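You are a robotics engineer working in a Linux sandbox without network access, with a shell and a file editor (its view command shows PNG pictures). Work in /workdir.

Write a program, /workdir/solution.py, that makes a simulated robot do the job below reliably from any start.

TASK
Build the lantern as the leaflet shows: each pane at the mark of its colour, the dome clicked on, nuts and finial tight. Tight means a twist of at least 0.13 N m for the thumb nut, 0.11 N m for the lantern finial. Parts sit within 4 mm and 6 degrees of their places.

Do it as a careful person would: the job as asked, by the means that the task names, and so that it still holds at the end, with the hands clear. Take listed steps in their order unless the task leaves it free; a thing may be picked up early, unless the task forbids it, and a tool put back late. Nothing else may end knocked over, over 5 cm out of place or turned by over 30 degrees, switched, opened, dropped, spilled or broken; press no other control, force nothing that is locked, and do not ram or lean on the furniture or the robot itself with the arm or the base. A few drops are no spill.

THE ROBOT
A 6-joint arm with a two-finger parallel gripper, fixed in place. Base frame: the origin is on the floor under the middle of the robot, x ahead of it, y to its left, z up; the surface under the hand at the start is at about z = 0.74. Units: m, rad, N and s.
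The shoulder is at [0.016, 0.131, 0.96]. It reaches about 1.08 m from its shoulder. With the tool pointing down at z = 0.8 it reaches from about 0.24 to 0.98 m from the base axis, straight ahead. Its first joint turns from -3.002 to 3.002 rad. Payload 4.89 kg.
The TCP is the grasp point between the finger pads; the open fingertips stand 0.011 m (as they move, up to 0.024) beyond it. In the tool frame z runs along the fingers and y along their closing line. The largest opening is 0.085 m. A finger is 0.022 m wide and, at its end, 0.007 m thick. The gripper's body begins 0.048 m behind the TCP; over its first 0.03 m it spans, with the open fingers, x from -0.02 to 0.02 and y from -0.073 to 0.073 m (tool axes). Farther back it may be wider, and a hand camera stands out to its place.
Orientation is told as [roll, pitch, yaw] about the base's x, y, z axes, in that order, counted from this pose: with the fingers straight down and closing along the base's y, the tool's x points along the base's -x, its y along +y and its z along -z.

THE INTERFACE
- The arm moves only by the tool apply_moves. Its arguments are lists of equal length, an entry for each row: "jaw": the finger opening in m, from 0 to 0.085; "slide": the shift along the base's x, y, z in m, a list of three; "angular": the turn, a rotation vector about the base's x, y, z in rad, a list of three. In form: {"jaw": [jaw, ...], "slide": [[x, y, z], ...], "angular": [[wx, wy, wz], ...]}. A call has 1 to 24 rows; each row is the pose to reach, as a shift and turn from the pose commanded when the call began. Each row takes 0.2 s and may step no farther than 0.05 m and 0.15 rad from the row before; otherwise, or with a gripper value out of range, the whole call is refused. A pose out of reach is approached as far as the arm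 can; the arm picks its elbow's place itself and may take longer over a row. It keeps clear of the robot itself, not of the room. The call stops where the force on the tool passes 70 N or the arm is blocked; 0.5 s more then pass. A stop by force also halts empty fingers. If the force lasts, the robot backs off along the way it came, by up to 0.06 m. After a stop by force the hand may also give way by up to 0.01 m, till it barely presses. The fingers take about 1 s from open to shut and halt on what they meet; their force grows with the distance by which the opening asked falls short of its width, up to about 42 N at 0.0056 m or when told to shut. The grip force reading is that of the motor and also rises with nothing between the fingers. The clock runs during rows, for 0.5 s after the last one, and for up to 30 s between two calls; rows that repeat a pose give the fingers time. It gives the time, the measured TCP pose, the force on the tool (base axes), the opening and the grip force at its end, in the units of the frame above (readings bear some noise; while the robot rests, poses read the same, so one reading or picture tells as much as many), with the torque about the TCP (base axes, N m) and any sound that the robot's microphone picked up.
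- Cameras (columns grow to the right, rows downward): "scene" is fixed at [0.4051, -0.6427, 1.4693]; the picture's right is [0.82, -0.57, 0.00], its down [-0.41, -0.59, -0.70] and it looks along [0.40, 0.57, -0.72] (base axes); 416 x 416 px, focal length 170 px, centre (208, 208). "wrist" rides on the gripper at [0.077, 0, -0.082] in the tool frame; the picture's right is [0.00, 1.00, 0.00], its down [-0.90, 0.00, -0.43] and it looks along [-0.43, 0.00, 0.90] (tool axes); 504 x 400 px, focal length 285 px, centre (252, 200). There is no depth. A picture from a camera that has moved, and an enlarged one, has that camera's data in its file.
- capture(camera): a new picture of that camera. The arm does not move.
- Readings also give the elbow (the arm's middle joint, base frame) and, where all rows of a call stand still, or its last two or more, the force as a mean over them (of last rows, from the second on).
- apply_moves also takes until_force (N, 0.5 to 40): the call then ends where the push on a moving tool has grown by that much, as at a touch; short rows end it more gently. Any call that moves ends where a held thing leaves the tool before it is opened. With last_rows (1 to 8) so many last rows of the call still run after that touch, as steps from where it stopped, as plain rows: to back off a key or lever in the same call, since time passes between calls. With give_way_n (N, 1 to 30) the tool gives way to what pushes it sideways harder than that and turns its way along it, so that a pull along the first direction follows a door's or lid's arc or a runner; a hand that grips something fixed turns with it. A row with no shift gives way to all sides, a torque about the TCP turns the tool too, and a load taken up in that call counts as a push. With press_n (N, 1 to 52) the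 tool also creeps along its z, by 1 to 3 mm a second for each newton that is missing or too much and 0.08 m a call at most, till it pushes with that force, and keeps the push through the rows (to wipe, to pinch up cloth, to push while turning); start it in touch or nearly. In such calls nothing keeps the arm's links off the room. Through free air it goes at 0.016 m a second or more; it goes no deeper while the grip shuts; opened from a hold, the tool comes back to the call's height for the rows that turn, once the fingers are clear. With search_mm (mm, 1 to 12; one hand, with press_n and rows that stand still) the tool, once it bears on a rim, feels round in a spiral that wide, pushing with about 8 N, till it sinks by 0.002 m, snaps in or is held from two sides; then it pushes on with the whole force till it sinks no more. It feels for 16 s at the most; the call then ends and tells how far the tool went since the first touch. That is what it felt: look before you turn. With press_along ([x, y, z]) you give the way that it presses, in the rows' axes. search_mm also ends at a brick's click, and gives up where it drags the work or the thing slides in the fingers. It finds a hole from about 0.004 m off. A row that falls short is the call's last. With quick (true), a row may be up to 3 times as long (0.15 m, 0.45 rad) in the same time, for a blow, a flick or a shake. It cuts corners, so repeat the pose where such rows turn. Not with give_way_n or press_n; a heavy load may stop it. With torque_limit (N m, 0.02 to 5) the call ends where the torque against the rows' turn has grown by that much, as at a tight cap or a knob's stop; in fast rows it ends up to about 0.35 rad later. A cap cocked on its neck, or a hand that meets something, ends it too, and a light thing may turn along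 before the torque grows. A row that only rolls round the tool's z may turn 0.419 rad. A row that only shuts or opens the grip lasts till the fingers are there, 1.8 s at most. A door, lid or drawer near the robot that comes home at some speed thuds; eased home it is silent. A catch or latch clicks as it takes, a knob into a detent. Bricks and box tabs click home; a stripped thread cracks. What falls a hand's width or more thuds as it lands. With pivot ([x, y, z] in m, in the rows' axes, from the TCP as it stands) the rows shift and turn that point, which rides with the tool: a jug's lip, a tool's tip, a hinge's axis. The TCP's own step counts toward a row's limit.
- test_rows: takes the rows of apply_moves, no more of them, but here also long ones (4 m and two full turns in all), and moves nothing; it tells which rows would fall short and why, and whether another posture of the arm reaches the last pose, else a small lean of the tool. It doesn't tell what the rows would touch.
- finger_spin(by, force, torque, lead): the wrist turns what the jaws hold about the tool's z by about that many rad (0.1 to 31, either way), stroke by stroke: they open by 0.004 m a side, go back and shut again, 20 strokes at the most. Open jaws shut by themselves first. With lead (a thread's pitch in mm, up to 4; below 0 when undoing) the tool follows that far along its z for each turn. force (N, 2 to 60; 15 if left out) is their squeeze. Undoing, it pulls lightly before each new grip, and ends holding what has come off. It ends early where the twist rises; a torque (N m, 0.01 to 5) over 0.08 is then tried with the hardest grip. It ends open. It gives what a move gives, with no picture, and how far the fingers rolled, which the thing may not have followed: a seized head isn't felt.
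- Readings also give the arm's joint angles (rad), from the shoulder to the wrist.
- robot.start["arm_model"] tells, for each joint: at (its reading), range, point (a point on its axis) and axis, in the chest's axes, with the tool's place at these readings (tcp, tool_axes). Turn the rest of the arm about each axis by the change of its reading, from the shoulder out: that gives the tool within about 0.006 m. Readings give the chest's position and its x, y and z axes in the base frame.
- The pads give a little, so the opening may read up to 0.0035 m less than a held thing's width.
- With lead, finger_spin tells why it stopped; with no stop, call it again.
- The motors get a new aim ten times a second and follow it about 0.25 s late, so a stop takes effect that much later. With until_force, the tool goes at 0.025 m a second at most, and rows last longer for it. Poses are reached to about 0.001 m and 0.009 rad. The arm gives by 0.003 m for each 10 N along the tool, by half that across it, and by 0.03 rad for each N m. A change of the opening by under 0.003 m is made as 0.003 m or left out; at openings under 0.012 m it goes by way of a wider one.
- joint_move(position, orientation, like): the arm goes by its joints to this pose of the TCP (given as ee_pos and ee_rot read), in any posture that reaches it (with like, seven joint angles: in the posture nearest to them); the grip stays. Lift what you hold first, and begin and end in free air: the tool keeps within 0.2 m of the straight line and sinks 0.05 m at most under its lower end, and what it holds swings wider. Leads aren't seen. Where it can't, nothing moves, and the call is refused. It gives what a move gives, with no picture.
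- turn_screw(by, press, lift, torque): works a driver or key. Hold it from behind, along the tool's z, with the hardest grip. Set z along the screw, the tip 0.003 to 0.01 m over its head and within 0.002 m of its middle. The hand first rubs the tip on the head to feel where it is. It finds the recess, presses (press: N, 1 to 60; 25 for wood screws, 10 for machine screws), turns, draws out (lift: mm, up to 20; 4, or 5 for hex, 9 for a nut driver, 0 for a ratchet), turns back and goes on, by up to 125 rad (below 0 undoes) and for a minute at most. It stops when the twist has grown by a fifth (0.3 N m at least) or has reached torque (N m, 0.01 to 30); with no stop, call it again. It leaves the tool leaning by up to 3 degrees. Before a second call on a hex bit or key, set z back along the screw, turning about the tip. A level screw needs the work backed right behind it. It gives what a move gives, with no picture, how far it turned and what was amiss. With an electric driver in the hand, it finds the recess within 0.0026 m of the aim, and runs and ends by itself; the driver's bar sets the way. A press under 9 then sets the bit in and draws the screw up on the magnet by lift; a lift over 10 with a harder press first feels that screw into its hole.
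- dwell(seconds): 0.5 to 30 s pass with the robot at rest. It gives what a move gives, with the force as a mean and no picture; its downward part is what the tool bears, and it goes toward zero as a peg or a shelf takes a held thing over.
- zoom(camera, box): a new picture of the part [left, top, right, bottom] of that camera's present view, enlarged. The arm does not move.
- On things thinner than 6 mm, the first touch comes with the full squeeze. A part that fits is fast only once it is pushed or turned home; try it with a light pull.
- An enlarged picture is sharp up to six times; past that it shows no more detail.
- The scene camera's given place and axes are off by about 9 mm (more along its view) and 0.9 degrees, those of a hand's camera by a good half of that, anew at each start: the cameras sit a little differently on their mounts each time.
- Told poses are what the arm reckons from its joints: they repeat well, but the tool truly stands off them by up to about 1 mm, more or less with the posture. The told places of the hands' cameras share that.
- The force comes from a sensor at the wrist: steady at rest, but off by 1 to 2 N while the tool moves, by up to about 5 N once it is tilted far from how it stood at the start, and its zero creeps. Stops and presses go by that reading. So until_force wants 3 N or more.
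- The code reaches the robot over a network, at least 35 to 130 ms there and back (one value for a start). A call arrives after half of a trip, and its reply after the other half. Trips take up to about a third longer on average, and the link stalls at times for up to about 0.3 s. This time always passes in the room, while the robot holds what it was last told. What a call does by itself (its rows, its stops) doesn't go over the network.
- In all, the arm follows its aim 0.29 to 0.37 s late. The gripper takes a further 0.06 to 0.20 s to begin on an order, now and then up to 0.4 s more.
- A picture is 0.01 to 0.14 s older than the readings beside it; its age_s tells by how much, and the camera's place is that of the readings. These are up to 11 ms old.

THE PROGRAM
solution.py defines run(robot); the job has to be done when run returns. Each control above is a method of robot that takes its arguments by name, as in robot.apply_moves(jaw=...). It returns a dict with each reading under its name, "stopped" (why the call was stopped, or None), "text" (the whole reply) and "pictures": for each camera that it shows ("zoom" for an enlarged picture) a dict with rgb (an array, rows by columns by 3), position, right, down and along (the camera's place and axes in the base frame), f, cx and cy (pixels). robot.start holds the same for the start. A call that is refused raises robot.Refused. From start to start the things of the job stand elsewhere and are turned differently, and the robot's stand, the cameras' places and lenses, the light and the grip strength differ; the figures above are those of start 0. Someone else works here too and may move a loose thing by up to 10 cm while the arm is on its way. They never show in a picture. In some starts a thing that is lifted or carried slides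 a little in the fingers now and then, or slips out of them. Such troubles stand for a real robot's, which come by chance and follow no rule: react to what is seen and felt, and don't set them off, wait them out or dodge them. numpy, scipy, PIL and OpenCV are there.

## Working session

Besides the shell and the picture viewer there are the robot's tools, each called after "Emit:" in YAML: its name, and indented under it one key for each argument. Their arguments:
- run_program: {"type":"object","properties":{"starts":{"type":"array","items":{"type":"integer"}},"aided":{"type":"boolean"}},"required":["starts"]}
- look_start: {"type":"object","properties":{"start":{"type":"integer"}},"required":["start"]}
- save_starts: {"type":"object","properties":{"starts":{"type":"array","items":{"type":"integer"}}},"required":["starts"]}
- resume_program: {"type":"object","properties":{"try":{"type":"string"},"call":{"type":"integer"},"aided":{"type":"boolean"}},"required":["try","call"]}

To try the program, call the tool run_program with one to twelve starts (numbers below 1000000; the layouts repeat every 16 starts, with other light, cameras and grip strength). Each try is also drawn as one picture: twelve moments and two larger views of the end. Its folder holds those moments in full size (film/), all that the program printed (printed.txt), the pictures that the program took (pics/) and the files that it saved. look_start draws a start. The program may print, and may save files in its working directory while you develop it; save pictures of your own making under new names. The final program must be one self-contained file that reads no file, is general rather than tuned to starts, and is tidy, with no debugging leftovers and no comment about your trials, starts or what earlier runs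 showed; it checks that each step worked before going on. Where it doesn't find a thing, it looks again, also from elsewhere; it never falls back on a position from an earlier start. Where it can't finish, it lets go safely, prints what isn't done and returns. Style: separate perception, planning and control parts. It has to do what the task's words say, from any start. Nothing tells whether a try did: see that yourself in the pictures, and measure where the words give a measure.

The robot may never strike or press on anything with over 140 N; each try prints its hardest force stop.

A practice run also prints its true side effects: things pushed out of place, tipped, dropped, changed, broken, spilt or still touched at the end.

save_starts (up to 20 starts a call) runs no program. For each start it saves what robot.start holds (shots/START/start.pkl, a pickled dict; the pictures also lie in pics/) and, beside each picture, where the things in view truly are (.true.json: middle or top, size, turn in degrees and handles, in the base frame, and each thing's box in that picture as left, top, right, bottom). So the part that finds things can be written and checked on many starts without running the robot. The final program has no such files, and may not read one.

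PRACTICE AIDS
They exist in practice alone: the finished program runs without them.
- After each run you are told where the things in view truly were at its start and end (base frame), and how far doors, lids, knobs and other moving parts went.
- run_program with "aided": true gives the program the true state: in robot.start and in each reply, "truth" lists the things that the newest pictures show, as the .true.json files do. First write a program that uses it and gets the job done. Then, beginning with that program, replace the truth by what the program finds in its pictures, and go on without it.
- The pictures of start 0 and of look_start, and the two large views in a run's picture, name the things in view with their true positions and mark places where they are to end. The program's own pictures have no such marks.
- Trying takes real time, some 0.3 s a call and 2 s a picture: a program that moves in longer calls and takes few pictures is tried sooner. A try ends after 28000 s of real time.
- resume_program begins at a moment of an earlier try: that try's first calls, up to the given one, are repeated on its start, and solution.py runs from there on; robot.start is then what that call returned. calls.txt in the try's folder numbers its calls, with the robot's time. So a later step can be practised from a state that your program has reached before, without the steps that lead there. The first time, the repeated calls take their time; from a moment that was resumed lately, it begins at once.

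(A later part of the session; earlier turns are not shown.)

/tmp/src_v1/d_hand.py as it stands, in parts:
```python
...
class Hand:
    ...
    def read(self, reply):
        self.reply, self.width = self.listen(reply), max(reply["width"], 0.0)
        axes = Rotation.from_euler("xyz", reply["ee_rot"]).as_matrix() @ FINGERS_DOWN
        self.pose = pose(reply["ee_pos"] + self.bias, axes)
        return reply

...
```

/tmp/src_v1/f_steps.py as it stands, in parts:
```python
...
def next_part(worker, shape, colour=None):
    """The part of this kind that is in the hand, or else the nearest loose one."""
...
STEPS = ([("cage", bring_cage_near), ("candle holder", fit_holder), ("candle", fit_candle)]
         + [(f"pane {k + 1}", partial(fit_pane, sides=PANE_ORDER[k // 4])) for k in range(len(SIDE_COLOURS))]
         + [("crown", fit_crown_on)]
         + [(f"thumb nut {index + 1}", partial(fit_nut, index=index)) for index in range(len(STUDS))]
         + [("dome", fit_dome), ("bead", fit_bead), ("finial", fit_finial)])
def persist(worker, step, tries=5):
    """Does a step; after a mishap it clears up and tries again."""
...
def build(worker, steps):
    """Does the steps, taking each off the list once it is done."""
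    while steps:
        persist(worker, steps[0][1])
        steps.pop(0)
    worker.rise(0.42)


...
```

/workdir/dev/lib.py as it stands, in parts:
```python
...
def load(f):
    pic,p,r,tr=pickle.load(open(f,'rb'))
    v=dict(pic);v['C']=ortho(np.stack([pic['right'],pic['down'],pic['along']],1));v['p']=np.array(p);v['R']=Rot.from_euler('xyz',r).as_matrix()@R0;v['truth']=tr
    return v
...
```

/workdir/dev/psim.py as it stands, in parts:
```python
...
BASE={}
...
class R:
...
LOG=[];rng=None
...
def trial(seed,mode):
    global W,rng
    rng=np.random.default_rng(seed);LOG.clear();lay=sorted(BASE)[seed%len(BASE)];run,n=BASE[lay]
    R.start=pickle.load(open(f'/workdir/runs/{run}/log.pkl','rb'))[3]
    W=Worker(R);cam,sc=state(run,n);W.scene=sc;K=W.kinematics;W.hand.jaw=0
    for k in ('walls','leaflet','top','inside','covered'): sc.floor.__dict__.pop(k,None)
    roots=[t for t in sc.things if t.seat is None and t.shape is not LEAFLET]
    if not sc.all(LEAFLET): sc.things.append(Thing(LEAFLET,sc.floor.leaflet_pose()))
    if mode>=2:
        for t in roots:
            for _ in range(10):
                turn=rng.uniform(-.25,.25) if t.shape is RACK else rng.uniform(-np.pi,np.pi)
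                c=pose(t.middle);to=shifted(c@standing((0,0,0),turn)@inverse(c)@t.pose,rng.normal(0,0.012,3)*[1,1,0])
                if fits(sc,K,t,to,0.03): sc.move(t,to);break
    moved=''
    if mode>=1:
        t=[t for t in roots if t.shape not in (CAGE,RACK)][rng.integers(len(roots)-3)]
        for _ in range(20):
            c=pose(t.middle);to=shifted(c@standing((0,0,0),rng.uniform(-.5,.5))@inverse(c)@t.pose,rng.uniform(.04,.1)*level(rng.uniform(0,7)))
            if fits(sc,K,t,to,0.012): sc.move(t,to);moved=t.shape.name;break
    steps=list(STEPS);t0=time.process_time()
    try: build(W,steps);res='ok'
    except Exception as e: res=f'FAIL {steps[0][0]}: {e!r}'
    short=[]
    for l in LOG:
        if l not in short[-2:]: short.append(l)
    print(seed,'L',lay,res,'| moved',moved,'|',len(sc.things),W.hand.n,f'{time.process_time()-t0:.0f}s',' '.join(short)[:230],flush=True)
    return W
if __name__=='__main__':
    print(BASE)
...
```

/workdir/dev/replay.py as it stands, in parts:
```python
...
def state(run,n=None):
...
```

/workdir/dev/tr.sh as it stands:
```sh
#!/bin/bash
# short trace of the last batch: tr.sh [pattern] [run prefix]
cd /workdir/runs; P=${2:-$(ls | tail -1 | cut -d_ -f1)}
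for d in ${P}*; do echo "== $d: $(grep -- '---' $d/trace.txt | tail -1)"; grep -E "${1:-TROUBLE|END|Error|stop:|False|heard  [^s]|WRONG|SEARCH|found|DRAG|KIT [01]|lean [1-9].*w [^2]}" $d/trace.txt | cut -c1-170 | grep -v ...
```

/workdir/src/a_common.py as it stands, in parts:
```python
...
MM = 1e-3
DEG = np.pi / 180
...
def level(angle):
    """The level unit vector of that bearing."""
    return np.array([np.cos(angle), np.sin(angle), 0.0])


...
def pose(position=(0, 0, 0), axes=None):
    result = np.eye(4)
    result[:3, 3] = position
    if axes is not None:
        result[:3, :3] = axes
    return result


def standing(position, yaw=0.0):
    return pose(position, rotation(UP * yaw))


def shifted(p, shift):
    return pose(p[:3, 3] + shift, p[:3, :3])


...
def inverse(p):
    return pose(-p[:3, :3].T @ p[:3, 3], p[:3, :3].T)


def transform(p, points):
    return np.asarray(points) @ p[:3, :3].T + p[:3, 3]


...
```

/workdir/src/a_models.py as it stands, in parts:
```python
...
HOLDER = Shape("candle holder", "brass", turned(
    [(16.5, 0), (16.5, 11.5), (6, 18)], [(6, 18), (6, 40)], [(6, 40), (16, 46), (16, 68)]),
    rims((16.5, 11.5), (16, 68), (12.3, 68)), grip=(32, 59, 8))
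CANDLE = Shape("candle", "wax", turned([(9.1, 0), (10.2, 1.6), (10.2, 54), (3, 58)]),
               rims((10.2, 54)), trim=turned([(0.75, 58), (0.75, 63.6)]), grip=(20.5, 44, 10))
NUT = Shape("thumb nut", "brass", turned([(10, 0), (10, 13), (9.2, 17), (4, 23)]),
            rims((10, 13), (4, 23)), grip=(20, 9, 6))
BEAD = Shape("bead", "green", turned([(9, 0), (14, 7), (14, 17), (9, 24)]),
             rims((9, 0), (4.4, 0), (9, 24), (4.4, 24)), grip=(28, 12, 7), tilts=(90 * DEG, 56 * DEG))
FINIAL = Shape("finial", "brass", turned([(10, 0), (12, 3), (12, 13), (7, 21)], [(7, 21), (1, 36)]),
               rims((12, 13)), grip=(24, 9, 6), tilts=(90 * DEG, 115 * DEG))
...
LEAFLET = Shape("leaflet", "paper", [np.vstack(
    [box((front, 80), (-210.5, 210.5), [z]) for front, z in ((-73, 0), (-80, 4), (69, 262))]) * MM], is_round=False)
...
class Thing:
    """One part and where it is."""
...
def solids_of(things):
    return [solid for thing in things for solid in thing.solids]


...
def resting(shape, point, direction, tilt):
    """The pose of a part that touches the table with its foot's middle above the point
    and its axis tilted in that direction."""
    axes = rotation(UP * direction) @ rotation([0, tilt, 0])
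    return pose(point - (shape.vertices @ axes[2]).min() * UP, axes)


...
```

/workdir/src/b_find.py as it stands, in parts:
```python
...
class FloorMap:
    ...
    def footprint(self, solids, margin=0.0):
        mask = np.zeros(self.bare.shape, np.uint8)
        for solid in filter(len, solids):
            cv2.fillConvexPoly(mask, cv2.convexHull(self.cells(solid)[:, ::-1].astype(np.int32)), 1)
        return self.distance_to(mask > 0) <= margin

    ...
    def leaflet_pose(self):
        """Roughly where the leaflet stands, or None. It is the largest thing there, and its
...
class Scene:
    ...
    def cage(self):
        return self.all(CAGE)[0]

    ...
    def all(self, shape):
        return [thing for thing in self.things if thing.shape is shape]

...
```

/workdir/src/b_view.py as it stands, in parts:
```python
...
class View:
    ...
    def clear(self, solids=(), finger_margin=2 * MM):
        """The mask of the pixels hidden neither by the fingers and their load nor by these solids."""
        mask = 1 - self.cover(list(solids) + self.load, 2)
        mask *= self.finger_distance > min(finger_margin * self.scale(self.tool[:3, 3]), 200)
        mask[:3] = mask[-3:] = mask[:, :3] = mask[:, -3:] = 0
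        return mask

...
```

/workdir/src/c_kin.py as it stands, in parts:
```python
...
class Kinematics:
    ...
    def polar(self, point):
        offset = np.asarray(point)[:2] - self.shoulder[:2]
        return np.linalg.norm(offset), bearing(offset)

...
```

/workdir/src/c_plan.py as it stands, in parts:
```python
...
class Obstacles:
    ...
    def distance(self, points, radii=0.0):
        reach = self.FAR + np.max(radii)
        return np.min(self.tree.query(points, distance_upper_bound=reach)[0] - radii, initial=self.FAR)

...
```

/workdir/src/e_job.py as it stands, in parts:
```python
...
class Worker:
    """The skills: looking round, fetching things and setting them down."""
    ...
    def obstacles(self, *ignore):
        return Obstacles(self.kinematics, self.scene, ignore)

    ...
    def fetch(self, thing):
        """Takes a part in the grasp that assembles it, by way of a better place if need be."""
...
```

Emit:
run_program:
  starts: [128,129,130,132,134,136,122,125,126]

```text
start 128: the program ran to its end; ended at 1808 s after 565 calls; force stops 0; side effects: none; picture: runs/060_start128/film.png
truly, at the start (base frame, m): lantern cage middle [0.722, 0.36, 0.807], turned -88.0 degrees; lantern pane middle [0.506, 0.697, 0.798], turned 11.0 degrees; lantern pane middle [0.519, 0.626, 0.798], turned 11.0 degrees; lantern pane middle [0.533, 0.555, 0.798], turned 11.0 degrees; lantern pane middle [0.546, 0.484, 0.798], turned 11.0 degrees; lantern pane middle [0.78, 0.747, 0.798], turned 22.0 degrees; lantern pane middle [0.806, 0.68, 0.798], turned 22.0 degrees; lantern pane middle [0.832, 0.613, 0.798], turned 22.0 degrees; lantern pane middle [0.859, 0.546, 0.798], turned 22.0 degrees; candle holder middle [0.892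, 0.35, 0.774], turned 17.0 degrees; short candle middle [0.875, 0.405, 0.769], turned -165.0 degrees; lantern crown middle [0.452, 0.228, 0.75], turned 19.0 degrees; lantern bead middle [0.633, -0.043, 0.752], turned -38.0 degrees; thumb nut middle [0.564, 0.049, 0.751], turned 30.0 degrees; thumb nut middle [0.606, -0.144, 0.751], turned -13.0 degrees; thumb nut middle [0.733, -0.005, 0.751], turned 25.0 degrees
truly, at the end (base frame, m): lantern cage middle [0.722, 0.36, 0.807], turned -88.0 degrees; lantern pane middle [0.667, 0.411, 0.81], turned -43.0 degrees; lantern pane middle [0.647, 0.356, 0.81], turned 2.0 degrees; lantern crown middle [0.722, 0.36, 0.872], turned 2.0 degrees; lantern bead middle [0.722, 0.36, 0.974], turned -6.0 degrees; thumb nut middle [0.688, 0.434, 0.878], turned 88.0 degrees; thumb nut middle [0.648, 0.326, 0.878], turned -34.0 degrees; thumb nut middle [0.795, 0.393, 0.878], turned 52.0 degrees; thumb nut middle [0.755, 0.286, 0.878], turned 125.0 degrees; lantern dome middle [0.722, 0.36, 0.931], turned -106.0 degrees; lantern finial middle [0.722, 0.36, 1.004], turned 63.0 degrees

start 129: the program ran to its end; ended at 2166 s after 719 calls; force stops 0; side effects: none; picture: runs/060_start129/film.png
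truly, at the start (base frame, m): lantern cage middle [0.618, 0.35, 0.807], turned -111.0 degrees; lantern pane middle [0.525, 0.76, 0.798], turned 15.0 degrees; lantern pane middle [0.544, 0.69, 0.798], turned 15.0 degrees; lantern pane middle [0.562, 0.621, 0.798], turned 15.0 degrees; lantern pane middle [0.581, 0.551, 0.798], turned 15.0 degrees; lantern pane middle [0.724, 0.627, 0.798], turned -9.0 degrees; lantern pane middle [0.713, 0.556, 0.798], turned -9.0 degrees; candle holder middle [0.812, 0.513, 0.774], turned 178.0 degrees; short candle middle [0.798, 0.36, 0.769], turned -21.0 degrees; lantern crown middle [0.615, 0.116, 0.75], turned -86.0 degrees; lantern dome middle [0.819, 0.079, 0.804], turned -82.0 degrees; pane holder middle [0.553, 0.656, 0.755], turned -75.0 degrees
truly, at the end (base frame, m): lantern cage middle [0.617, 0.35, 0.807], turned -111.0 degrees; lantern pane middle [0.649, 0.282, 0.81], turned -66.0 degrees; lantern pane middle [0.55, 0.319, 0.81], turned -156.0 degrees; lantern pane middle [0.591, 0.28, 0.81], turned -111.0 degrees; lantern crown middle [0.618, 0.349, 0.872], turned -21.0 degrees; lantern bead middle [0.618, 0.35, 0.974], turned 117.0 degrees; thumb nut middle [0.615, 0.431, 0.878], turned -112.0 degrees; thumb nut middle [0.536, 0.347, 0.878], turned -156.0 degrees; thumb nut middle [0.62, 0.269, 0.878], turned -64.0 degrees; thumb nut middle [0.698, 0.353, 0.878], turned 106.0 degrees; lantern dome middle [0.618, 0.349, 0.931], turned -55.0 degrees; lantern finial middle [0.618, 0.349, 1.004], turned 74.0 degrees

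start 130: the program ran to its end; ended at 1858 s after 554 calls; force stops 0; side effects: none; picture: runs/060_start130/film.png
truly, at the start (base frame, m): lantern cage middle [0.378, 0.447, 0.807], turned -51.0 degrees; lantern pane middle [0.157, 0.752, 0.798], turned 30.0 degrees; lantern pane middle [0.193, 0.69, 0.798], turned 30.0 degrees; lantern pane middle [0.229, 0.627, 0.798], turned 30.0 degrees; lantern pane middle [0.265, 0.565, 0.798], turned 30.0 degrees; lantern pane middle [0.2, 0.85, 0.798], turned 70.0 degrees; lantern pane middle [0.268, 0.826, 0.798], turned 70.0 degrees; lantern pane middle [0.335, 0.801, 0.798], turned 70.0 degrees; lantern pane middle [0.403, 0.777, 0.798], turned 70.0 degrees; candle holder middle [0.559, 0.557, 0.774], turned 61.0 degrees; short candle middle [0.487, 0.599, 0.769], turned 58.0 degrees; lantern crown middle [0.569, 0.258, 0.75], turned -59.0 degrees; lantern dome middle [0.769, 0.46, 0.804], turned -53.0 degrees; pane holder middle [0.211, 0.658, 0.755], turned -60.0 degrees; pane holder middle [0.302, 0.814, 0.755], turned -20.0 degrees
truly, at the end (base frame, m): lantern cage middle [0.377, 0.447, 0.807], turned -51.0 degrees; lantern pane middle [0.37, 0.373, 0.81], turned -96.0 degrees; lantern pane middle [0.32, 0.399, 0.81], turned 39.0 degrees; lantern pane middle [0.425, 0.39, 0.81], turned 129.0 degrees; lantern crown middle [0.378, 0.447, 0.872], turned -51.0 degrees; lantern bead middle [0.378, 0.447, 0.974], turned -16.0 degrees; thumb nut middle [0.306, 0.485, 0.878], turned -60.0 degrees; thumb nut middle [0.449, 0.408, 0.878], turned 25.0 degrees; thumb nut middle [0.339, 0.375, 0.878], turned 54.0 degrees; thumb nut middle [0.416, 0.518, 0.878], turned 177.0 degrees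; lantern dome middle [0.378, 0.447, 0.931], turned -44.0 degrees; lantern finial middle [0.378, 0.447, 1.004], turned -97.0 degrees

start 132: the program ran to its end; ended at 1762 s after 519 calls; force stops 0; side effects: none; picture: runs/060_start132/film.png
truly, at the start (base frame, m): lantern cage middle [0.553, 0.26, 0.807], turned -87.0 degrees; lantern pane middle [0.629, 0.654, 0.798], turned 3.0 degrees; lantern pane middle [0.632, 0.582, 0.798], turned 3.0 degrees; lantern pane middle [0.636, 0.51, 0.798], turned 3.0 degrees; lantern pane middle [0.639, 0.438, 0.798], turned 3.0 degrees; lantern pane middle [0.767, 0.553, 0.798], turned 20.0 degrees; lantern pane middle [0.792, 0.485, 0.798], turned 20.0 degrees; lantern pane middle [0.816, 0.417, 0.798], turned 20.0 degrees; lantern pane middle [0.841, 0.349, 0.798], turned 20.0 degrees; candle holder middle [0.493, 0.407, 0.774], turned 68.0 degrees; short candle middle [0.731, 0.097, 0.769], turned -133.0 degrees; lantern crown middle [0.534, 0.013, 0.75], turned 136.0 degrees; lantern bead middle [0.919, -0.147, 0.752], turned 34.0 degrees; thumb nut middle [0.578, -0.158, 0.751], turned -13.0 degrees; thumb nut middle [0.765, -0.245, 0.751], turned 37.0 degrees; thumb nut middle [0.676, -0.162, 0.751], turned 140.0 degrees
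truly, at the end (base frame, m): lantern cage middle [0.552, 0.26, 0.807], turned -87.0 degrees; lantern pane middle [0.549, 0.334, 0.81], turned -87.0 degrees; lantern pane middle [0.478, 0.256, 0.81], turned 3.0 degrees; lantern pane middle [0.498, 0.31, 0.81], turned 138.0 degrees; lantern crown middle [0.552, 0.261, 0.872], turned -177.0 degrees; lantern bead middle [0.552, 0.261, 0.974], turned 67.0 degrees; thumb nut middle [0.518, 0.333, 0.878], turned -19.0 degrees; thumb nut middle [0.626, 0.294, 0.878], turned 71.0 degrees; thumb nut middle [0.587, 0.186, 0.878], turned 137.0 degrees; thumb nut middle [0.479, 0.225, 0.878], turned 108.0 degrees; lantern dome middle [0.552, 0.261, 0.931], turned 38.0 degrees; lantern finial middle [0.552, 0.261, 1.004], turned -163.0 degrees

start 134: the program ran to its end; ended at 1804 s after 585 calls; force stops 0; side effects: none; picture: runs/060_start134/film.png
truly, at the start (base frame, m): lantern cage middle [0.52, 0.344, 0.807], turned -174.0 degrees; lantern pane middle [0.502, 0.742, 0.798], turned -13.0 degrees; lantern pane middle [0.486, 0.671, 0.798], turned -13.0 degrees; lantern pane middle [0.469, 0.601, 0.798], turned -13.0 degrees; lantern pane middle [0.453, 0.531, 0.798], turned -13.0 degrees; lantern pane middle [0.661, 0.776, 0.798], turned -8.0 degrees; lantern pane middle [0.65, 0.705, 0.798], turned -8.0 degrees; lantern pane middle [0.64, 0.634, 0.798], turned -8.0 degrees; lantern pane middle [0.629, 0.563, 0.798], turned -8.0 degrees; candle holder middle [0.767, 0.527, 0.774], turned -44.0 degrees; short candle middle [0.864, 0.432, 0.769], turned 18.0 degrees; lantern crown middle [0.631, 0.137, 0.75], turned -88.0 degrees; lantern bead middle [0.793, -0.004, 0.752], turned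 -42.0 degrees; thumb nut middle [0.468, 0.1, 0.751], turned -39.0 degrees; lantern dome middle [0.815, 0.171, 0.804], turned -100.0 degrees; pane holder middle [0.478, 0.636, 0.755], turned -103.0 degrees
truly, at the end (base frame, m): lantern cage middle [0.52, 0.344, 0.807], turned -174.0 degrees; lantern pane middle [0.446, 0.336, 0.81], turned 6.0 degrees; lantern pane middle [0.527, 0.27, 0.81], turned -84.0 degrees; lantern pane middle [0.473, 0.286, 0.81], turned -129.0 degrees; lantern crown middle [0.52, 0.345, 0.872], turned -84.0 degrees; lantern bead middle [0.52, 0.345, 0.974], turned -2.0 degrees; thumb nut middle [0.448, 0.306, 0.878], turned -40.0 degrees; thumb nut middle [0.591, 0.383, 0.878], turned 113.0 degrees; thumb nut middle [0.558, 0.273, 0.878], turned 8.0 degrees; thumb nut middle [0.481, 0.416, 0.878], turned -99.0 degrees; lantern dome middle [0.52, 0.345, 0.931], turned -80.0 degrees; lantern finial middle [0.52, 0.345, 1.004], turned 163.0 degrees

start 136: the program ran to its end; ended at 1739 s after 527 calls; force stops 0; side effects: none; picture: runs/060_start136/film.png
truly, at the start (base frame, m): lantern cage middle [0.733, 0.321, 0.807], turned -88.0 degrees; lantern pane middle [0.569, 0.581, 0.798], turned -15.0 degrees; lantern pane middle [0.551, 0.512, 0.798], turned -15.0 degrees; lantern pane middle [0.532, 0.442, 0.798], turned -15.0 degrees; lantern pane middle [0.514, 0.373, 0.798], turned -15.0 degrees; lantern pane middle [0.763, 0.704, 0.798], turned -19.0 degrees; lantern pane middle [0.74, 0.636, 0.798], turned -19.0 degrees; lantern pane middle [0.717, 0.567, 0.798], turned -19.0 degrees; lantern pane middle [0.694, 0.499, 0.798], turned -19.0 degrees; candle holder middle [0.879, 0.295, 0.774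], turned 83.0 degrees; short candle middle [0.609, 0.219, 0.769], turned -4.0 degrees; lantern crown middle [0.715, 0.07, 0.75], turned -33.0 degrees; thumb nut middle [0.518, -0.077, 0.751], turned 27.0 degrees; thumb nut middle [0.679, -0.105, 0.751], turned 69.0 degrees; thumb nut middle [0.627, -0.103, 0.751], turned 104.0 degrees; thumb nut middle [0.776, -0.192, 0.751], turned 120.0 degrees
truly, at the end (base frame, m): lantern cage middle [0.733, 0.321, 0.807], turned -88.0 degrees; lantern pane middle [0.678, 0.371, 0.81], turned -43.0 degrees; lantern pane middle [0.731, 0.395, 0.81], turned -88.0 degrees; lantern pane middle [0.659, 0.318, 0.81], turned 2.0 degrees; lantern crown middle [0.733, 0.321, 0.872], turned 2.0 degrees; lantern bead middle [0.733, 0.322, 0.974], turned 128.0 degrees; thumb nut middle [0.699, 0.395, 0.878], turned 24.0 degrees; thumb nut middle [0.767, 0.247, 0.878], turned 50.0 degrees; thumb nut middle [0.659, 0.287, 0.878], turned 127.0 degrees; thumb nut middle [0.807, 0.355, 0.878], turned 147.0 degrees; lantern dome middle [0.733, 0.321, 0.931], turned -65.0 degrees; lantern finial middle [0.733, 0.321, 1.004], turned -162.0 degrees

start 122: the program ran to its end; ended at 1805 s after 576 calls; force stops 0; side effects: none; picture: runs/060_start122/film.png
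truly, at the start (base frame, m): lantern cage middle [0.662, 0.29, 0.807], turned -176.0 degrees; lantern pane middle [0.461, 0.703, 0.798], turned 24.0 degrees; lantern pane middle [0.49, 0.637, 0.798], turned 24.0 degrees; lantern pane middle [0.519, 0.571, 0.798], turned 24.0 degrees; lantern pane middle [0.548, 0.506, 0.798], turned 24.0 degrees; lantern pane middle [0.643, 0.746, 0.798], turned 13.0 degrees; lantern pane middle [0.659, 0.676, 0.798], turned 13.0 degrees; lantern pane middle [0.675, 0.606, 0.798], turned 13.0 degrees; lantern pane middle [0.691, 0.536, 0.798], turned 13.0 degrees; candle holder middle [0.835, 0.633, 0.774], turned 102.0 degrees; short candle middle [0.682, 0.466, 0.769], turned 4.0 degrees; lantern crown middle [0.633, 0.068, 0.75], turned -86.0 degrees; lantern bead middle [0.95, 0.007, 0.752], turned 54.0 degrees; thumb nut middle [0.374, 0.012, 0.751], turned -52.0 degrees; thumb nut middle [0.506, -0.026, 0.751], turned 21.0 degrees; thumb nut middle [0.544, -0.078, 0.751], turned 133.0 degrees
truly, at the end (base frame, m): lantern cage middle [0.661, 0.29, 0.807], turned -176.0 degrees; lantern pane middle [0.606, 0.339, 0.81], turned -41.0 degrees; lantern pane middle [0.656, 0.365, 0.81], turned -86.0 degrees; lantern pane middle [0.587, 0.285, 0.81], turned 4.0 degrees; lantern pane middle [0.611, 0.234, 0.81], turned -131.0 degrees; lantern crown middle [0.661, 0.291, 0.872], turned -86.0 degrees; lantern bead middle [0.66, 0.291, 0.974], turned 71.0 degrees; thumb nut middle [0.734, 0.326, 0.878], turned -154.0 degrees; thumb nut middle [0.625, 0.363, 0.878], turned 2.0 degrees; thumb nut middle [0.697, 0.217, 0.878], turned -94.0 degrees; thumb nut middle [0.589, 0.254, 0.878], turned 162.0 degrees; lantern dome middle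 [0.661, 0.291, 0.931], turned -58.0 degrees; lantern finial middle [0.661, 0.291, 1.004], turned -174.0 degrees; leaflet middle [0.914, 0.346, 0.873], turned -90.0 degrees

start 125: the program ran to its end; ended at 1651 s after 497 calls; force stops 0; side effects: none; picture: runs/060_start125/film.png
truly, at the start (base frame, m): lantern cage middle [0.643, 0.366, 0.807], turned -89.0 degrees; lantern pane middle [0.467, 0.71, 0.798], turned 9.0 degrees; lantern pane middle [0.479, 0.639, 0.798], turned 9.0 degrees; lantern pane middle [0.49, 0.568, 0.798], turned 9.0 degrees; lantern pane middle [0.502, 0.497, 0.798], turned 9.0 degrees; lantern pane middle [0.604, 0.745, 0.798], turned -1.0 degrees; lantern pane middle [0.603, 0.673, 0.798], turned -1.0 degrees; lantern pane middle [0.603, 0.601, 0.798], turned -1.0 degrees; lantern pane middle [0.602, 0.529, 0.798], turned -1.0 degrees; candle holder middle [0.702, 0.623, 0.774], turned 125.0 degrees; short candle middle [0.505, 0.318, 0.769], turned 33.0 degrees; lantern crown middle [0.39, 0.173, 0.75], turned -4.0 degrees; thumb nut middle [0.556, 0.025, 0.751], turned 109.0 degrees; thumb nut middle [0.497, 0.012, 0.751], turned -166.0 degrees; thumb nut middle [0.596, -0.035, 0.751], turned -107.0 degrees; thumb nut middle [0.578, -0.081, 0.751], turned -106.0 degrees
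truly, at the end (base frame, m): lantern cage middle [0.643, 0.366, 0.807], turned -89.0 degrees; lantern pane middle [0.642, 0.44, 0.81], turned -89.0 degrees; lantern pane middle [0.569, 0.365, 0.81], turned 1.0 degrees; lantern pane middle [0.59, 0.418, 0.81], turned -44.0 degrees; lantern crown middle [0.643, 0.367, 0.872], turned 1.0 degrees; lantern bead middle [0.643, 0.367, 0.974], turned -130.0 degrees; thumb nut middle [0.568, 0.334, 0.878], turned 117.0 degrees; thumb nut middle [0.611, 0.44, 0.878], turned -112.0 degrees; thumb nut middle [0.718, 0.398, 0.878], turned -88.0 degrees; thumb nut middle [0.675, 0.291, 0.878], turned -70.0 degrees; lantern dome middle [0.643, 0.367, 0.931], turned 1.0 degrees; lantern finial middle [0.643, 0.367, 1.004], turned -177.0 degrees

start 126: the program ran to its end; ended at 1482 s after 788 calls; force stops 0; side effects: none; picture: runs/060_start126/film.png
truly, at the start (base frame, m): lantern cage middle [0.385, 0.463, 0.807], turned -42.0 degrees; lantern pane middle [0.09, 0.742, 0.798], turned 48.0 degrees; lantern pane middle [0.143, 0.694, 0.798], turned 48.0 degrees; lantern pane middle [0.197, 0.645, 0.798], turned 48.0 degrees; lantern pane middle [0.25, 0.597, 0.798], turned 48.0 degrees; lantern pane middle [0.263, 0.86, 0.798], turned 35.0 degrees; lantern pane middle [0.304, 0.801, 0.798], turned 35.0 degrees; lantern pane middle [0.345, 0.742, 0.798], turned 35.0 degrees; lantern pane middle [0.386, 0.682, 0.798], turned 35.0 degrees; candle holder middle [0.562, 0.567, 0.774], turned 29.0 degrees; short candle middle [0.532, 0.617, 0.769], turned -153.0 degrees; lantern crown middle [0.501, 0.253, 0.75], turned 17.0 degrees; lantern bead middle [0.879, 0.168, 0.752], turned -2.0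 degrees; thumb nut middle [0.563, 0.071, 0.751], turned -48.0 degrees; thumb nut middle [0.739, 0.298, 0.751], turned -61.0 degrees; thumb nut middle [0.656, 0.154, 0.751], turned -76.0 degrees
truly, at the end (base frame, m): lantern cage middle [0.385, 0.463, 0.807], turned -42.0 degrees; lantern pane middle [0.311, 0.46, 0.81], turned 3.0 degrees; lantern pane middle [0.33, 0.513, 0.81], turned -42.0 degrees; lantern pane middle [0.336, 0.408, 0.81], turned -132.0 degrees; lantern pane middle [0.434, 0.519, 0.81], turned -132.0 degrees; lantern pane middle [0.44, 0.413, 0.81], turned -42.0 degrees; lantern pane middle [0.459, 0.466, 0.81], turned 3.0 degrees; candle holder middle [0.385, 0.462, 0.794], turned 31.0 degrees; short candle middle [0.385, 0.463, 0.839], turned -148.0 degrees; lantern crown middle [0.385, 0.463, 0.872], turned 48.0 degrees; thumb nut middle [0.586, 0.456, 0.75], turned 62.0 degrees; thumb nut middle [0.308, 0.49, 0.878], turned -64.0 degrees; lantern dome middle [0.76, 0.425, 0.804], turned 122.0 degrees
Stopped: the thumb nut cannot be taken from above. Not done: thumb nut 2, thumb nut 3, thumb nut 4, dome, bead, finial.
```

```bash
cd /workdir; dev/tr.sh
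```

```text
== 060_start122: [534] --- t=1576 [(18, 'finial')]
[56]   grasp candle holder [0.833 0.632 0.74 ] lean 30 w 32
[268]   grasp blue pane [0.641 0.746 0.748] lean 15 w 52
[370] TROUBLE a part slipped out of the fingers
[371]   SEARCH thumb nut
[383]   found thumb nut [0.404 0.246 0.75 ] upright False
[576] END
== 060_start125: [454] --- t=1416 [(18, 'finial')]
[258]   grasp blue pane [0.604 0.745 0.748] lean 15 w 4
[497] END
== 060_start126: [428] --- t=949 [(13, 'thumb nut 2')]
[320] TROUBLE a part slipped out of the fingers
[321]   SEARCH thumb nut
[332]   found thumb nut [0.487 0.394 0.75 ] upright False
[403] TROUBLE the thumb nut cannot be taken from above
[500] TROUBLE the thumb nut cannot be taken from above
[573] TROUBLE the thumb nut cannot be taken from above
[644] TROUBLE the thumb nut cannot be taken from above
[716] TROUBLE the thumb nut cannot be taken from above
[786] TROUBLE the thumb nut cannot be taken from above
[788] END
== 060_start128: [522] --- t=1571 [(18, 'finial')]
[198]   grasp green pane [0.857 0.545 0.747] lean 15 w 52
[238]   grasp red pane [0.831 0.612 0.747] lean 30 w 52
[278]   grasp yellow pane [0.804 0.679 0.747] lean 30 w 52
[320]   grasp blue pane [0.778 0.745 0.747] lean 40 w 52
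[565] END
== 060_start129: [678] --- t=1936 [(18, 'finial')]
[88] TROUBLE a part slipped out of the fingers
[91]   shows candle holder False
[93]   shows candle holder False
[93]   SEARCH candle holder
[102]   found candle holder [0.809 0.512 0.74 ] upright True
[254]   grasp red pane [0.723 0.629 0.748] lean 15 w 4
[304]   grasp yellow pane [0.734 0.7   0.748] lean 30 w 4
[344]   grasp blue pane [0.745 0.771 0.748] lean 40 w 4
[409] TROUBLE the crown is not between the fingers
[417]   SEARCH crown
[426]   found crown [0.606 0.053 0.74 ] upright True
[529] TROUBLE a part slipped out of the fingers
[532]   shows thumb nut False
[534]   shows thumb nut False
[534]   SEARCH thumb nut
[547]   found thumb nut [ 0.835 -0.016  0.75 ] upright False
[577] TROUBLE a part slipped out of the fingers
[578]   SEARCH thumb nut
[589]   found thumb nut [ 0.767 -0.143  0.75 ] upright False
[719] END
== 060_start130: [464] --- t=1525 [(18, 'finial')]
[297] TROUBLE a part slipped out of the fingers
[300]   shows crown False
[302]   shows crown False
[302]   SEARCH crown
[310]   found crown [0.574 0.205 0.74 ] upright True
[493] TROUBLE a part slipped out of the fingers
[496]   shows finial False
[498]   shows finial False
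[498]   SEARCH finial
[510]   found finial [0.725 0.278 0.756] upright False
[554] END
== 060_start132: [450] --- t=1474 [(18, 'finial')]
[372]   SEARCH thumb nut
[381]   found thumb nut [ 0.816 -0.287  0.74 ] upright True
[460] TROUBLE a part slipped out of the fingers
[463]   shows finial False
[465]   shows finial False
[465]   SEARCH finial
[477]   found finial [ 0.809 -0.17   0.756] upright False
[519] END
== 060_start134: [523] --- t=1545 [(18, 'finial')]
[226]   grasp yellow pane [0.65  0.706 0.748] lean 15 w 4
[266]   grasp blue pane [0.661 0.778 0.748] lean 30 w 4
[362] TROUBLE a part slipped out of the fingers
[363]   SEARCH thumb nut
[370]   found thumb nut [ 0.745 -0.033  0.75 ] upright False
[585] END
== 060_start136: [464] --- t=1477 [(18, 'finial')]
[232]   grasp yellow pane [0.739 0.636 0.748] lean 15 w 4
[268]   grasp blue pane [0.762 0.704 0.748] lean 30 w 4
[527] END
```

```bash
cd /workdir && awk -F'[][]' '$2>=305 && $2<=505' runs/060_start126/trace.txt | cut -c1-150; echo; awk -F'[][]' '$2>=400 && $2<=430' runs/060_start129/trace.txt | cut -c1-150
```

```text
[306]   lower -0.6 [ 0.9  0.3 -0.9]
[309]   refit crown [-0.1 -0.4  0. ] r[ 0.  0. -0.] 0.92 628
[309]   shows crown True
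[309] --- t=587 [(12, 'thumb nut 1')]
[309]   grasp thumb nut [0.563 0.071 0.74 ] lean 0 w 20
[312]   refit thumb nut [ 0.4 -0.2  0. ] r[0. 0. 0.] 0.94 351
[318]   hold thumb nut [0.1 0.2 0. ] r[0. 0. 0.] 0.95 385 w20.1
[320] TROUBLE a part slipped out of the fingers
[321]   SEARCH thumb nut
[328]   STRAYS ['thumb nut']
[332]   found thumb nut [0.487 0.394 0.75 ] upright False
[332]   grasp thumb nut [0.596 0.45  0.75 ] lean 45 w 20
[332]   grasp thumb nut [0.596 0.45  0.75 ] lean 45 w 20
[332]   grasp thumb nut [0.596 0.45  0.75 ] lean 60 w 20
[332]   grasp thumb nut [0.487 0.394 0.75 ] lean 135 w 20
[335]   refit thumb nut [0.9 0.4 0. ] r[-0.  -0.   0.4] 0.99 281
[342]   hold thumb nut [0.  1.2 0.1] r[ 0.   0.2 -0. ] 0.88 223 w18.9
[343]   grasp thumb nut [0.596 0.45  0.75 ] lean 45 w 20
[343]   grasp thumb nut [0.596 0.45  0.75 ] lean 45 w 20
[343]   grasp thumb nut [0.596 0.45  0.75 ] lean 60 w 20
[345]   hold thumb nut [-0.1  0.   0.1] r[ 0.   0.1 -0. ] 0.91 231 w18.9
[348]   lower -0.0 [1.1 1.  1.6]
[350]   grasp thumb nut [0.634 0.402 0.75 ] lean 45 w 20
[350]   grasp thumb nut [0.634 0.402 0.75 ] lean 60 w 20
[350]   grasp thumb nut [0.634 0.402 0.75 ] lean 45 w 20
[350]   grasp thumb nut [0.634 0.402 0.75 ] lean 60 w 20
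[350]   grasp thumb nut [0.596 0.45  0.75 ] lean 90 w 20
[354]   refit thumb nut [-1.2  0.2  0. ] r[0.  0.  0.8] 0.99 278
[359]   hold thumb nut [-0.6  0.3  0. ] r[ 0. -0.  0.] 0.96 290 w19.6
[360]   grasp thumb nut [0.596 0.45  0.75 ] lean 45 w 20
[360]   grasp thumb nut [0.596 0.45  0.75 ] lean 45 w 20
[360]   grasp thumb nut [0.596 0.45  0.75 ] lean 60 w 20
[362]   hold thumb nut [-0.  0.  0.] r[ 0. -0. -0.] 0.96 290 w19.6
[365]   lower -0.3 [1.3 0.5 1.1]
[367]   grasp thumb nut [0.634 0.402 0.75 ] lean 45 w 20
[367]   grasp thumb nut [0.634 0.402 0.75 ] lean 60 w 20
[367]   grasp thumb nut [0.634 0.402 0.75 ] lean 45 w 20
[367]   grasp thumb nut [0.634 0.402 0.75 ] lean 60 w 20
[367]   grasp thumb nut [0.596 0.45  0.75 ] lean 90 w 20
[370]   refit thumb nut [-0.1 -0.4  0. ] r[-0.  -0.  -0.3] 0.99 279
[377]   hold thumb nut [-0.8  0.3 -0. ] r[ 0. -0. -0.] 0.94 284 w19.6
[378]   grasp thumb nut [0.596 0.45  0.75 ] lean 45 w 20
[378]   grasp thumb nut [0.596 0.45  0.75 ] lean 45 w 20
[378]   grasp thumb nut [0.596 0.45  0.75 ] lean 60 w 20
[380]   hold thumb nut [ 0.1  0.  -0.1] r[ 0.  0. -0.] 0.94 284 w19.6
[384]   lower -0.5 [1.5 0.1 2.3]
[386]   grasp thumb nut [0.634 0.402 0.75 ] lean 45 w 20
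[386]   grasp thumb nut [0.634 0.402 0.75 ] lean 60 w 20
[386]   grasp thumb nut [0.634 0.402 0.75 ] lean 45 w 20
[386]   grasp thumb nut [0.634 0.402 0.75 ] lean 60 w 20
[386]   grasp thumb nut [0.596 0.45  0.75 ] lean 90 w 20
[389]   refit thumb nut [ 0.2 -0.3  0. ] r[ 0.  0. -0.] 0.98 277
[394]   hold thumb nut [0.1 0.3 0. ] r[ 0. -0.  0.] 0.96 293 w19.6
[395]   grasp thumb nut [0.596 0.45  0.75 ] lean 45 w 20
[395]   grasp thumb nut [0.596 0.45  0.75 ] lean 45 w 20
[395]   grasp thumb nut [0.596 0.45  0.75 ] lean 60 w 20
[397]   hold thumb nut [ 0. -0. -0.] r[-0. -0. -0.] 0.94 283 w19.6
[401]   lower -0.0 [1.5 0.2 1.9]
[403] TROUBLE the thumb nut cannot be taken from above
[404]   grasp thumb nut [0.656 0.153 0.74 ] lean 0 w 20
[407]   refit thumb nut [0.6 0.3 0. ] r[0. 0. 0.] 0.95 355
[413]   hold thumb nut [0.2 0.2 0. ] r[-0.  -0.2  0. ] 0.89 315 w19.2
[417]   refit stud [0.5 0.2 0. ] r[0. 0. 0.] 0.97 58
[419]   hold thumb nut [-0.1  0.  -0. ] r[-0.  -0.2 -0. ] 0.92 330 w19.2
[422]   lower 1.0 [0.1 1.5 2.3]
[423]   spin False 18.151 0.0299 None [308.6 489.3 895.9] [-0.04, 0.34, -0.02]
[424]   spin False 15.708 0.0287 None [308.7 490.  894.4] [0.0, 0.25, 0.02]
[425]   spin True 4.259 0.0287 the twist at the wrist rose to the torque asked for [308.4 489.2 894.3] [-0.03, 0.32, 0.02]
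[428]   refit thumb nut [0.3 0.1 0. ] r[0. 0. 0.] 0.97 364
[428]   shows thumb nut True
[428] --- t=949 [(13, 'thumb nut 2')]
[428]   grasp thumb nut [0.634 0.402 0.75 ] lean 45 w 20
[428]   grasp thumb nut [0.634 0.402 0.75 ] lean 60 w 20
[428]   grasp thumb nut [0.634 0.402 0.75 ] lean 45 w 20
[428]   grasp thumb nut [0.634 0.402 0.75 ] lean 60 w 20
[428]   grasp thumb nut [0.596 0.45  0.75 ] lean 90 w 20
[430]   refit thumb nut [ 0.5 -0.2  0. ] r[ 0.   0.  -0.3] 0.98 277
[436]   hold thumb nut [-0.1  0.3  0. ] r[ 0. -0.  0.] 0.96 292 w19.6
[437]   grasp thumb nut [0.596 0.45  0.75 ] lean 45 w 20
[437]   grasp thumb nut [0.596 0.45  0.75 ] lean 45 w 20
[437]   grasp thumb nut [0.596 0.45  0.75 ] lean 60 w 20
[439]   hold thumb nut [ 0. -0. -0.] r[ 0. -0.  0.] 0.96 287 w19.6
[443]   lower 0.3 [1.9 0.2 2.2]
[445]   grasp thumb nut [0.634 0.402 0.75 ] lean 45 w 20
[445]   grasp thumb nut [0.634 0.402 0.75 ] lean 60 w 20
[445]   grasp thumb nut [0.634 0.402 0.75 ] lean 45 w 20
[445]   grasp thumb nut [0.634 0.402 0.75 ] lean 60 w 20
[445]   grasp thumb nut [0.596 0.45  0.75 ] lean 90 w 20
[448]   refit thumb nut [-0.2 -0.1  0. ] r[ 0.   0.  -0.4] 0.99 279
[455]   hold thumb nut [-1.   0.3 -0. ] r[0. 0. 0.] 0.94 283 w19.6
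[456]   grasp thumb nut [0.596 0.45  0.75 ] lean 45 w 20
[456]   grasp thumb nut [0.596 0.45  0.75 ] lean 45 w 20
[456]   grasp thumb nut [0.596 0.45  0.75 ] lean 60 w 20
[458]   hold thumb nut [ 0.1  0.  -0.1] r[ 0.  0. -0.] 0.95 285 w19.6
[462]   lower -0.5 [ 1.8 -0.1  2.2]
[464]   grasp thumb nut [0.634 0.402 0.75 ] lean 45 w 20
[464]   grasp thumb nut [0.634 0.402 0.75 ] lean 60 w 20
[464]   grasp thumb nut [0.634 0.402 0.75 ] lean 45 w 20
[464]   grasp thumb nut [0.634 0.402 0.75 ] lean 60 w 20
[464]   grasp thumb nut [0.596 0.45  0.75 ] lean 90 w 20
[467]   refit thumb nut [0.9 0.4 0. ] r[ 0.   0.  -0.3] 0.98 276
[474]   hold thumb nut [-0.1  0.3  0. ] r[-0. -0. -0.] 0.97 294 w19.6
[475]   grasp thumb nut [0.596 0.45  0.75 ] lean 45 w 20
[475]   grasp thumb nut [0.596 0.45  0.75 ] lean 45 w 20
[475]   grasp thumb nut [0.596 0.45  0.75 ] lean 60 w 20
[477]   hold thumb nut [-0.   0.   0.1] r[-0. -0.  0.] 0.96 291 w19.6
[480]   lower 0.4 [ 2.  -0.6  2. ]
[482]   grasp thumb nut [0.634 0.402 0.75 ] lean 45 w 20
[482]   grasp thumb nut [0.634 0.402 0.75 ] lean 60 w 20
[482]   grasp thumb nut [0.634 0.402 0.75 ] lean 45 w 20
[482]   grasp thumb nut [0.634 0.402 0.75 ] lean 60 w 20
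[482]   grasp thumb nut [0.596 0.45  0.75 ] lean 90 w 20
[485]   refit thumb nut [0.1 0.3 0. ] r[ 0.   0.  -0.2] 0.99 280
[492]   hold thumb nut [-0.2  0.3  0. ] r[-0.  -0.1  0. ] 0.96 292 w19.6
[493]   grasp thumb nut [0.596 0.45  0.75 ] lean 45 w 20
[493]   grasp thumb nut [0.596 0.45  0.75 ] lean 45 w 20
[493]   grasp thumb nut [0.596 0.45  0.75 ] lean 60 w 20
[495]   hold thumb nut [-0.   0.   0.1] r[-0. -0. -0.] 0.97 295 w19.6
[498]   lower 0.4 [ 1.8 -0.2  2.7]
[500] TROUBLE the thumb nut cannot be taken from above
[501]   grasp thumb nut [0.634 0.402 0.75 ] lean 45 w 20
[501]   grasp thumb nut [0.634 0.402 0.75 ] lean 60 w 20
[501]   grasp thumb nut [0.634 0.402 0.75 ] lean 45 w 20
[501]   grasp thumb nut [0.634 0.402 0.75 ] lean 60 w 20
[501]   grasp thumb nut [0.596 0.45  0.75 ] lean 90 w 20
[504]   refit thumb nut [-0.1 -0.   0. ] r[ 0.   0.  -0.2] 0.99 281

[401]   shows blue pane True
[401] --- t=794 [(11, 'crown')]
[401]   grasp crown [0.615 0.116 0.74 ] lean 0 w 5
[404]   refit crown [0.4 0.1 0. ] r[0.  0.  0.1] 0.97 673
[409] TROUBLE the crown is not between the fingers
[410]   grasp crown [0.615 0.116 0.74 ] lean 0 w 5
[413]   refit crown [ 11.3 -14.7   0. ] r[ 0.   0.  -0.3] 0.05 32
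[415]   refit crown [-11.2  -1.    0. ] r[0.  0.  0.8] 0.06 43
[417]   refit crown [-11.7 -13.7   0. ] r[0. 0. 0.] 0.05 37
[417]   SEARCH crown
[426]   found crown [0.606 0.053 0.74 ] upright True
[426]   grasp crown [0.606 0.053 0.74 ] lean 0 w 5
[429]   refit crown [ 0.1 -0.   0. ] r[0. 0. 0.] 0.96 651
```

```bash
cd /workdir/dev && cat > t_slips.py <<'EOF'
from replay import *
for d in sorted(glob.glob('/workdir/runs/0[2346]*')):
    run=os.path.basename(d)
    if not os.path.exists(d+'/log.pkl') or not os.path.exists(d+'/trace.txt'): continue
    tr=open(d+'/trace.txt').read()
    if 'slipped' not in tr or 'drop ' in tr: continue
    f=open(d+'/log.pkl','rb');last=None;w=0.085
    while True:
        try: n,name,kw,r=pickle.load(f)
        except Exception: break
        if 'ee_pos' not in r: continue
        if name=='apply_moves' and kw['jaw'][-1]==0 and w-r['width']>0.003 and r['width']>0.002: last=(n,r['time_s'],np.array(r['ee_pos']),r['width']);t0=None
        if r.get('stopped') and 'left the tool' in r['stopped'] and last:
            p=np.array(r['ee_pos']);print(run,n,n-last[0],f"w{last[3]*1e3:.0f} dt {r['time_s']-last[1]:.1f} up {(p-last[2])[2]*1e3:.0f} xy {np.linalg.norm((p-last[2])[:2])*1e3:.0f}",r['stopped'][:18],'of',len(kw['jaw']), r['text'].partition('heard:')[2][:40].strip())
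        w=r['width']
EOF
python3 t_slips.py
```

```text
022_start20 211 2 w4 dt 1.5 up 34 xy 0 stopped in row 6:  of 6 
023_start19 241 1 w4 dt 1.6 up 35 xy 2 stopped in row 6:  of 6 
023_start19 339 1 w4 dt 1.6 up 35 xy 1 stopped in row 6:  of 6 
023_start27 425 3 w19 dt 3.8 up 160 xy 44 stopped in row 8:  of 24 thud
stopped in row 8: the held thing l
032_start55 173 1 w4 dt 1.8 up 34 xy 0 stopped in row 6:  of 6 
032_start55 319 3 w19 dt 3.9 up 160 xy 24 stopped in row 7:  of 22 thud
stopped in row 7: the held thing l
032_start55 383 3 w19 dt 4.0 up 159 xy 22 stopped in row 7:  of 24 thud
stopped in row 7: the held thing l
033_start55 211 2 w52 dt 4.2 up 75 xy 81 stopped in row 8:  of 16 
033_start55 235 0 w17 dt 0.0 up 0 xy 0 stopped in row 4:  of 16 
041_start86 285 1 w4 dt 1.6 up 34 xy 0 stopped in row 6:  of 6 
041_start93 144 1 w4 dt 1.8 up 34 xy 0 stopped in row 6:  of 6 
041_start93 158 1 w4 dt 1.7 up 35 xy 0 stopped in row 6:  of 6 
041_start93 274 1 w4 dt 1.8 up 34 xy 0 stopped in row 6:  of 6 
042_start93 274 1 w4 dt 1.7 up 34 xy 0 stopped in row 6:  of 6 
042_start93 309 1 w4 dt 1.6 up 34 xy 1 stopped in row 6:  of 6 
049_start108 205 1 w4 dt 1.7 up 34 xy 0 stopped in row 6:  of 6 
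049_start96 66 3 w31 dt 3.7 up 135 xy 20 stopped in row 5:  of 16 
060_start122 370 3 w20 dt 4.1 up 160 xy 75 stopped in row 9:  of 20 thud
stopped in row 9: the held thing l
060_start126 320 3 w20 dt 6.3 up 160 xy 338 stopped in row 18: of 24 thud
stopped in row 18: the held thing
060_start129 88 3 w30 dt 3.5 up 109 xy 22 stopped in row 4:  of 18 
060_start129 529 3 w20 dt 3.7 up 147 xy 3 stopped in row 6:  of 22 
060_start129 577 3 w19 dt 5.0 up 17 xy 42 stopped in row 12: of 24 
060_start130 297 3 w5 dt 4.2 up 174 xy 0 stopped in row 7:  of 24 
060_start130 493 3 w24 dt 4.0 up 171 xy 1 stopped in row 6:  of 24 
060_start132 460 2 w24 dt 2.2 up 17 xy 0 stopped in row 5:  of 5 
060_start134 362 3 w20 dt 4.1 up 160 xy 62 stopped in row 8:  of 21 thud
stopped in row 8: the held thing l
```

```bash
cd /workdir/dev && cat > dsim.py <<'EOF'
# planning-only simulation of dropped parts: dsim.py seed0 seed1
from psim import *
import psim
STEP={HOLDER:1,CANDLE:2,NUT:12,BEAD:17,FINIAL:18}
Worker.search=lambda s,t:None
_stroke=choose_stroke
def stroke(o,t):
    r=_stroke(o,t);LOG.append('STROKE' if r else 'NOSTROKE')
    if r: psim.PEND=(t,r[1])
    return r
import replay;replay.choose_stroke=stroke
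def search(s,t):
    if getattr(psim,'PEND',None): t.pose=shifted(t.pose,psim.PEND[1]*psim.rng.uniform(.6,1));psim.PEND=None
Worker.search=search
_sd=Worker.set_down
def set_down(s):
    t=s.scene.held;_sd(s)
    if not t.seat:
        c=pose(t.middle);t.pose=shifted(c@standing((0,0,0),psim.rng.normal(0,3*DEG))@inverse(c)@t.pose,psim.rng.normal(0,3*MM,3)*[1,1,0])
Worker.set_down=set_down
def setup(seed):
    rng=psim.rng=np.random.default_rng(seed);LOG.clear();lay=sorted(BASE)[seed%len(BASE)];run,n=BASE[lay]
    R.start=pickle.load(open(f'/workdir/runs/{run}/log.pkl','rb'))[3]
    W=psim.W=Worker(R);cam,sc=state(run,n);W.scene=sc;K=W.kinematics;W.hand.jaw=0
    for k in ('walls','leaflet','top','inside','covered'): sc.floor.__dict__.pop(k,None)
    if not sc.all(LEAFLET): sc.things.append(Thing(LEAFLET,sc.floor.leaflet_pose()))
    shape=[HOLDER,CANDLE,NUT,NUT,NUT,NUT,BEAD,FINIAL][rng.integers(8)];k=STEP[shape]+(rng.integers(4) if shape is NUT else 0)
    build(W,list(STEPS[:k]));t=next_part(W,shape);LOG.clear()
    ob=W.obstacles(t);surf=shape.surface
    while True:
        u=min(rng.exponential(0.25),1);p=t.position*(1-u)+sc.cage.position*u;p[2]=sc.height
        at=resting(shape,p,rng.uniform(0,7),shape.tilts[rng.integers(len(shape.tilts))])
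        if ob.distance(transform(at,surf))>2*MM and np.linalg.norm((p-sc.cage.position)[:2])>0.1 and not sc.floor.at(sc.floor.footprint(solids_of(x for x in sc.things if x is not t)),p): break
    d=level(rng.uniform(0,7))
    for _ in range(int(rng.exponential(0.05)/0.002)):
        nx=shifted(at,0.002*d)
        if ob.distance(transform(nx,surf))<2.5*MM or sc.floor.at(sc.floor.inside,nx[:3,3])<0.03: break
        at=nx
    t.pose=at;gap=ob.distance(transform(at,surf))
    return W,t,lay,gap
def dtrial(seed):
    W,t,lay,gap=setup(seed);t0=time.process_time();r=W.kinematics.polar(t.position)[0]
    try: persist(W,lambda w:w.fetch(t));res='ok'
    except Exception as e: res=f'FAIL {e!r}'
    print(seed,'L',lay,t,f'r{r:.2f} gap{gap*1e3:.0f}',res,f'{time.process_time()-t0:.0f}s',' '.join(l.replace('TROUBLE','T') for l in LOG).replace('thumb ','nut')[:150],flush=True)
if __name__=='__main__':
    for seed in (range(int(sys.argv[1]),int(sys.argv[2])) if sys.argv[1].isdigit() else eval(sys.argv[1])): dtrial(seed)
EOF
cat > dj.sh <<'EOF'
#!/bin/bash
export OMP_NUM_THREADS=1 OPENBLAS_NUM_THREADS=1; m=$(( ($1+$2)/2 ))
python3 dsim.py $1 $m > dsim_a.txt 2>&1 & python3 dsim.py $m $2 > dsim_b.txt 2>&1; wait
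cat dsim_a.txt dsim_b.txt | grep -c " ok "; cat dsim_a.txt dsim_b.txt | grep -E "FAIL|T\(|reach|Error|STROKE" | cut -c1-170
EOF
chmod +x dj.sh; time ./dj.sh 0 160
```

```text
156
27 L 15 candle holder r1.00 gap34 FAIL Trouble('no grasp reaches the candle holder') 2s STROKE NOSTROKE T(no grasp reaches the candle holder) NOSTROKE T(no grasp reaches 
49 L 9 candle holder r0.88 gap11 ok 1s STROKE candle90 candle45
69 L 15 candle holder r0.90 gap3 FAIL Trouble('no grasp reaches the candle holder') 3s NOSTROKE T(no grasp reaches the candle holder) NOSTROKE T(no grasp reaches the cand
98 L 0 thumb nut r0.69 gap2 ok 1s STROKE nut45
112 L 0 candle r0.88 gap15 FAIL Trouble('no grasp reaches the candle') 3s NOSTROKE T(no grasp reaches the candle) NOSTROKE T(no grasp reaches the candle) NOSTROKE T(no gr
114 L 3 candle r0.77 gap3 ok 1s STROKE candle120 candle60
148 L 10 candle holder r1.08 gap40 FAIL Trouble('no grasp reaches the candle holder') 2s NOSTROKE T(no grasp reaches the candle holder) NOSTROKE T(no grasp reaches the ca
real	5m6.108s
user	9m56.214s
sys	0m2.205s
```

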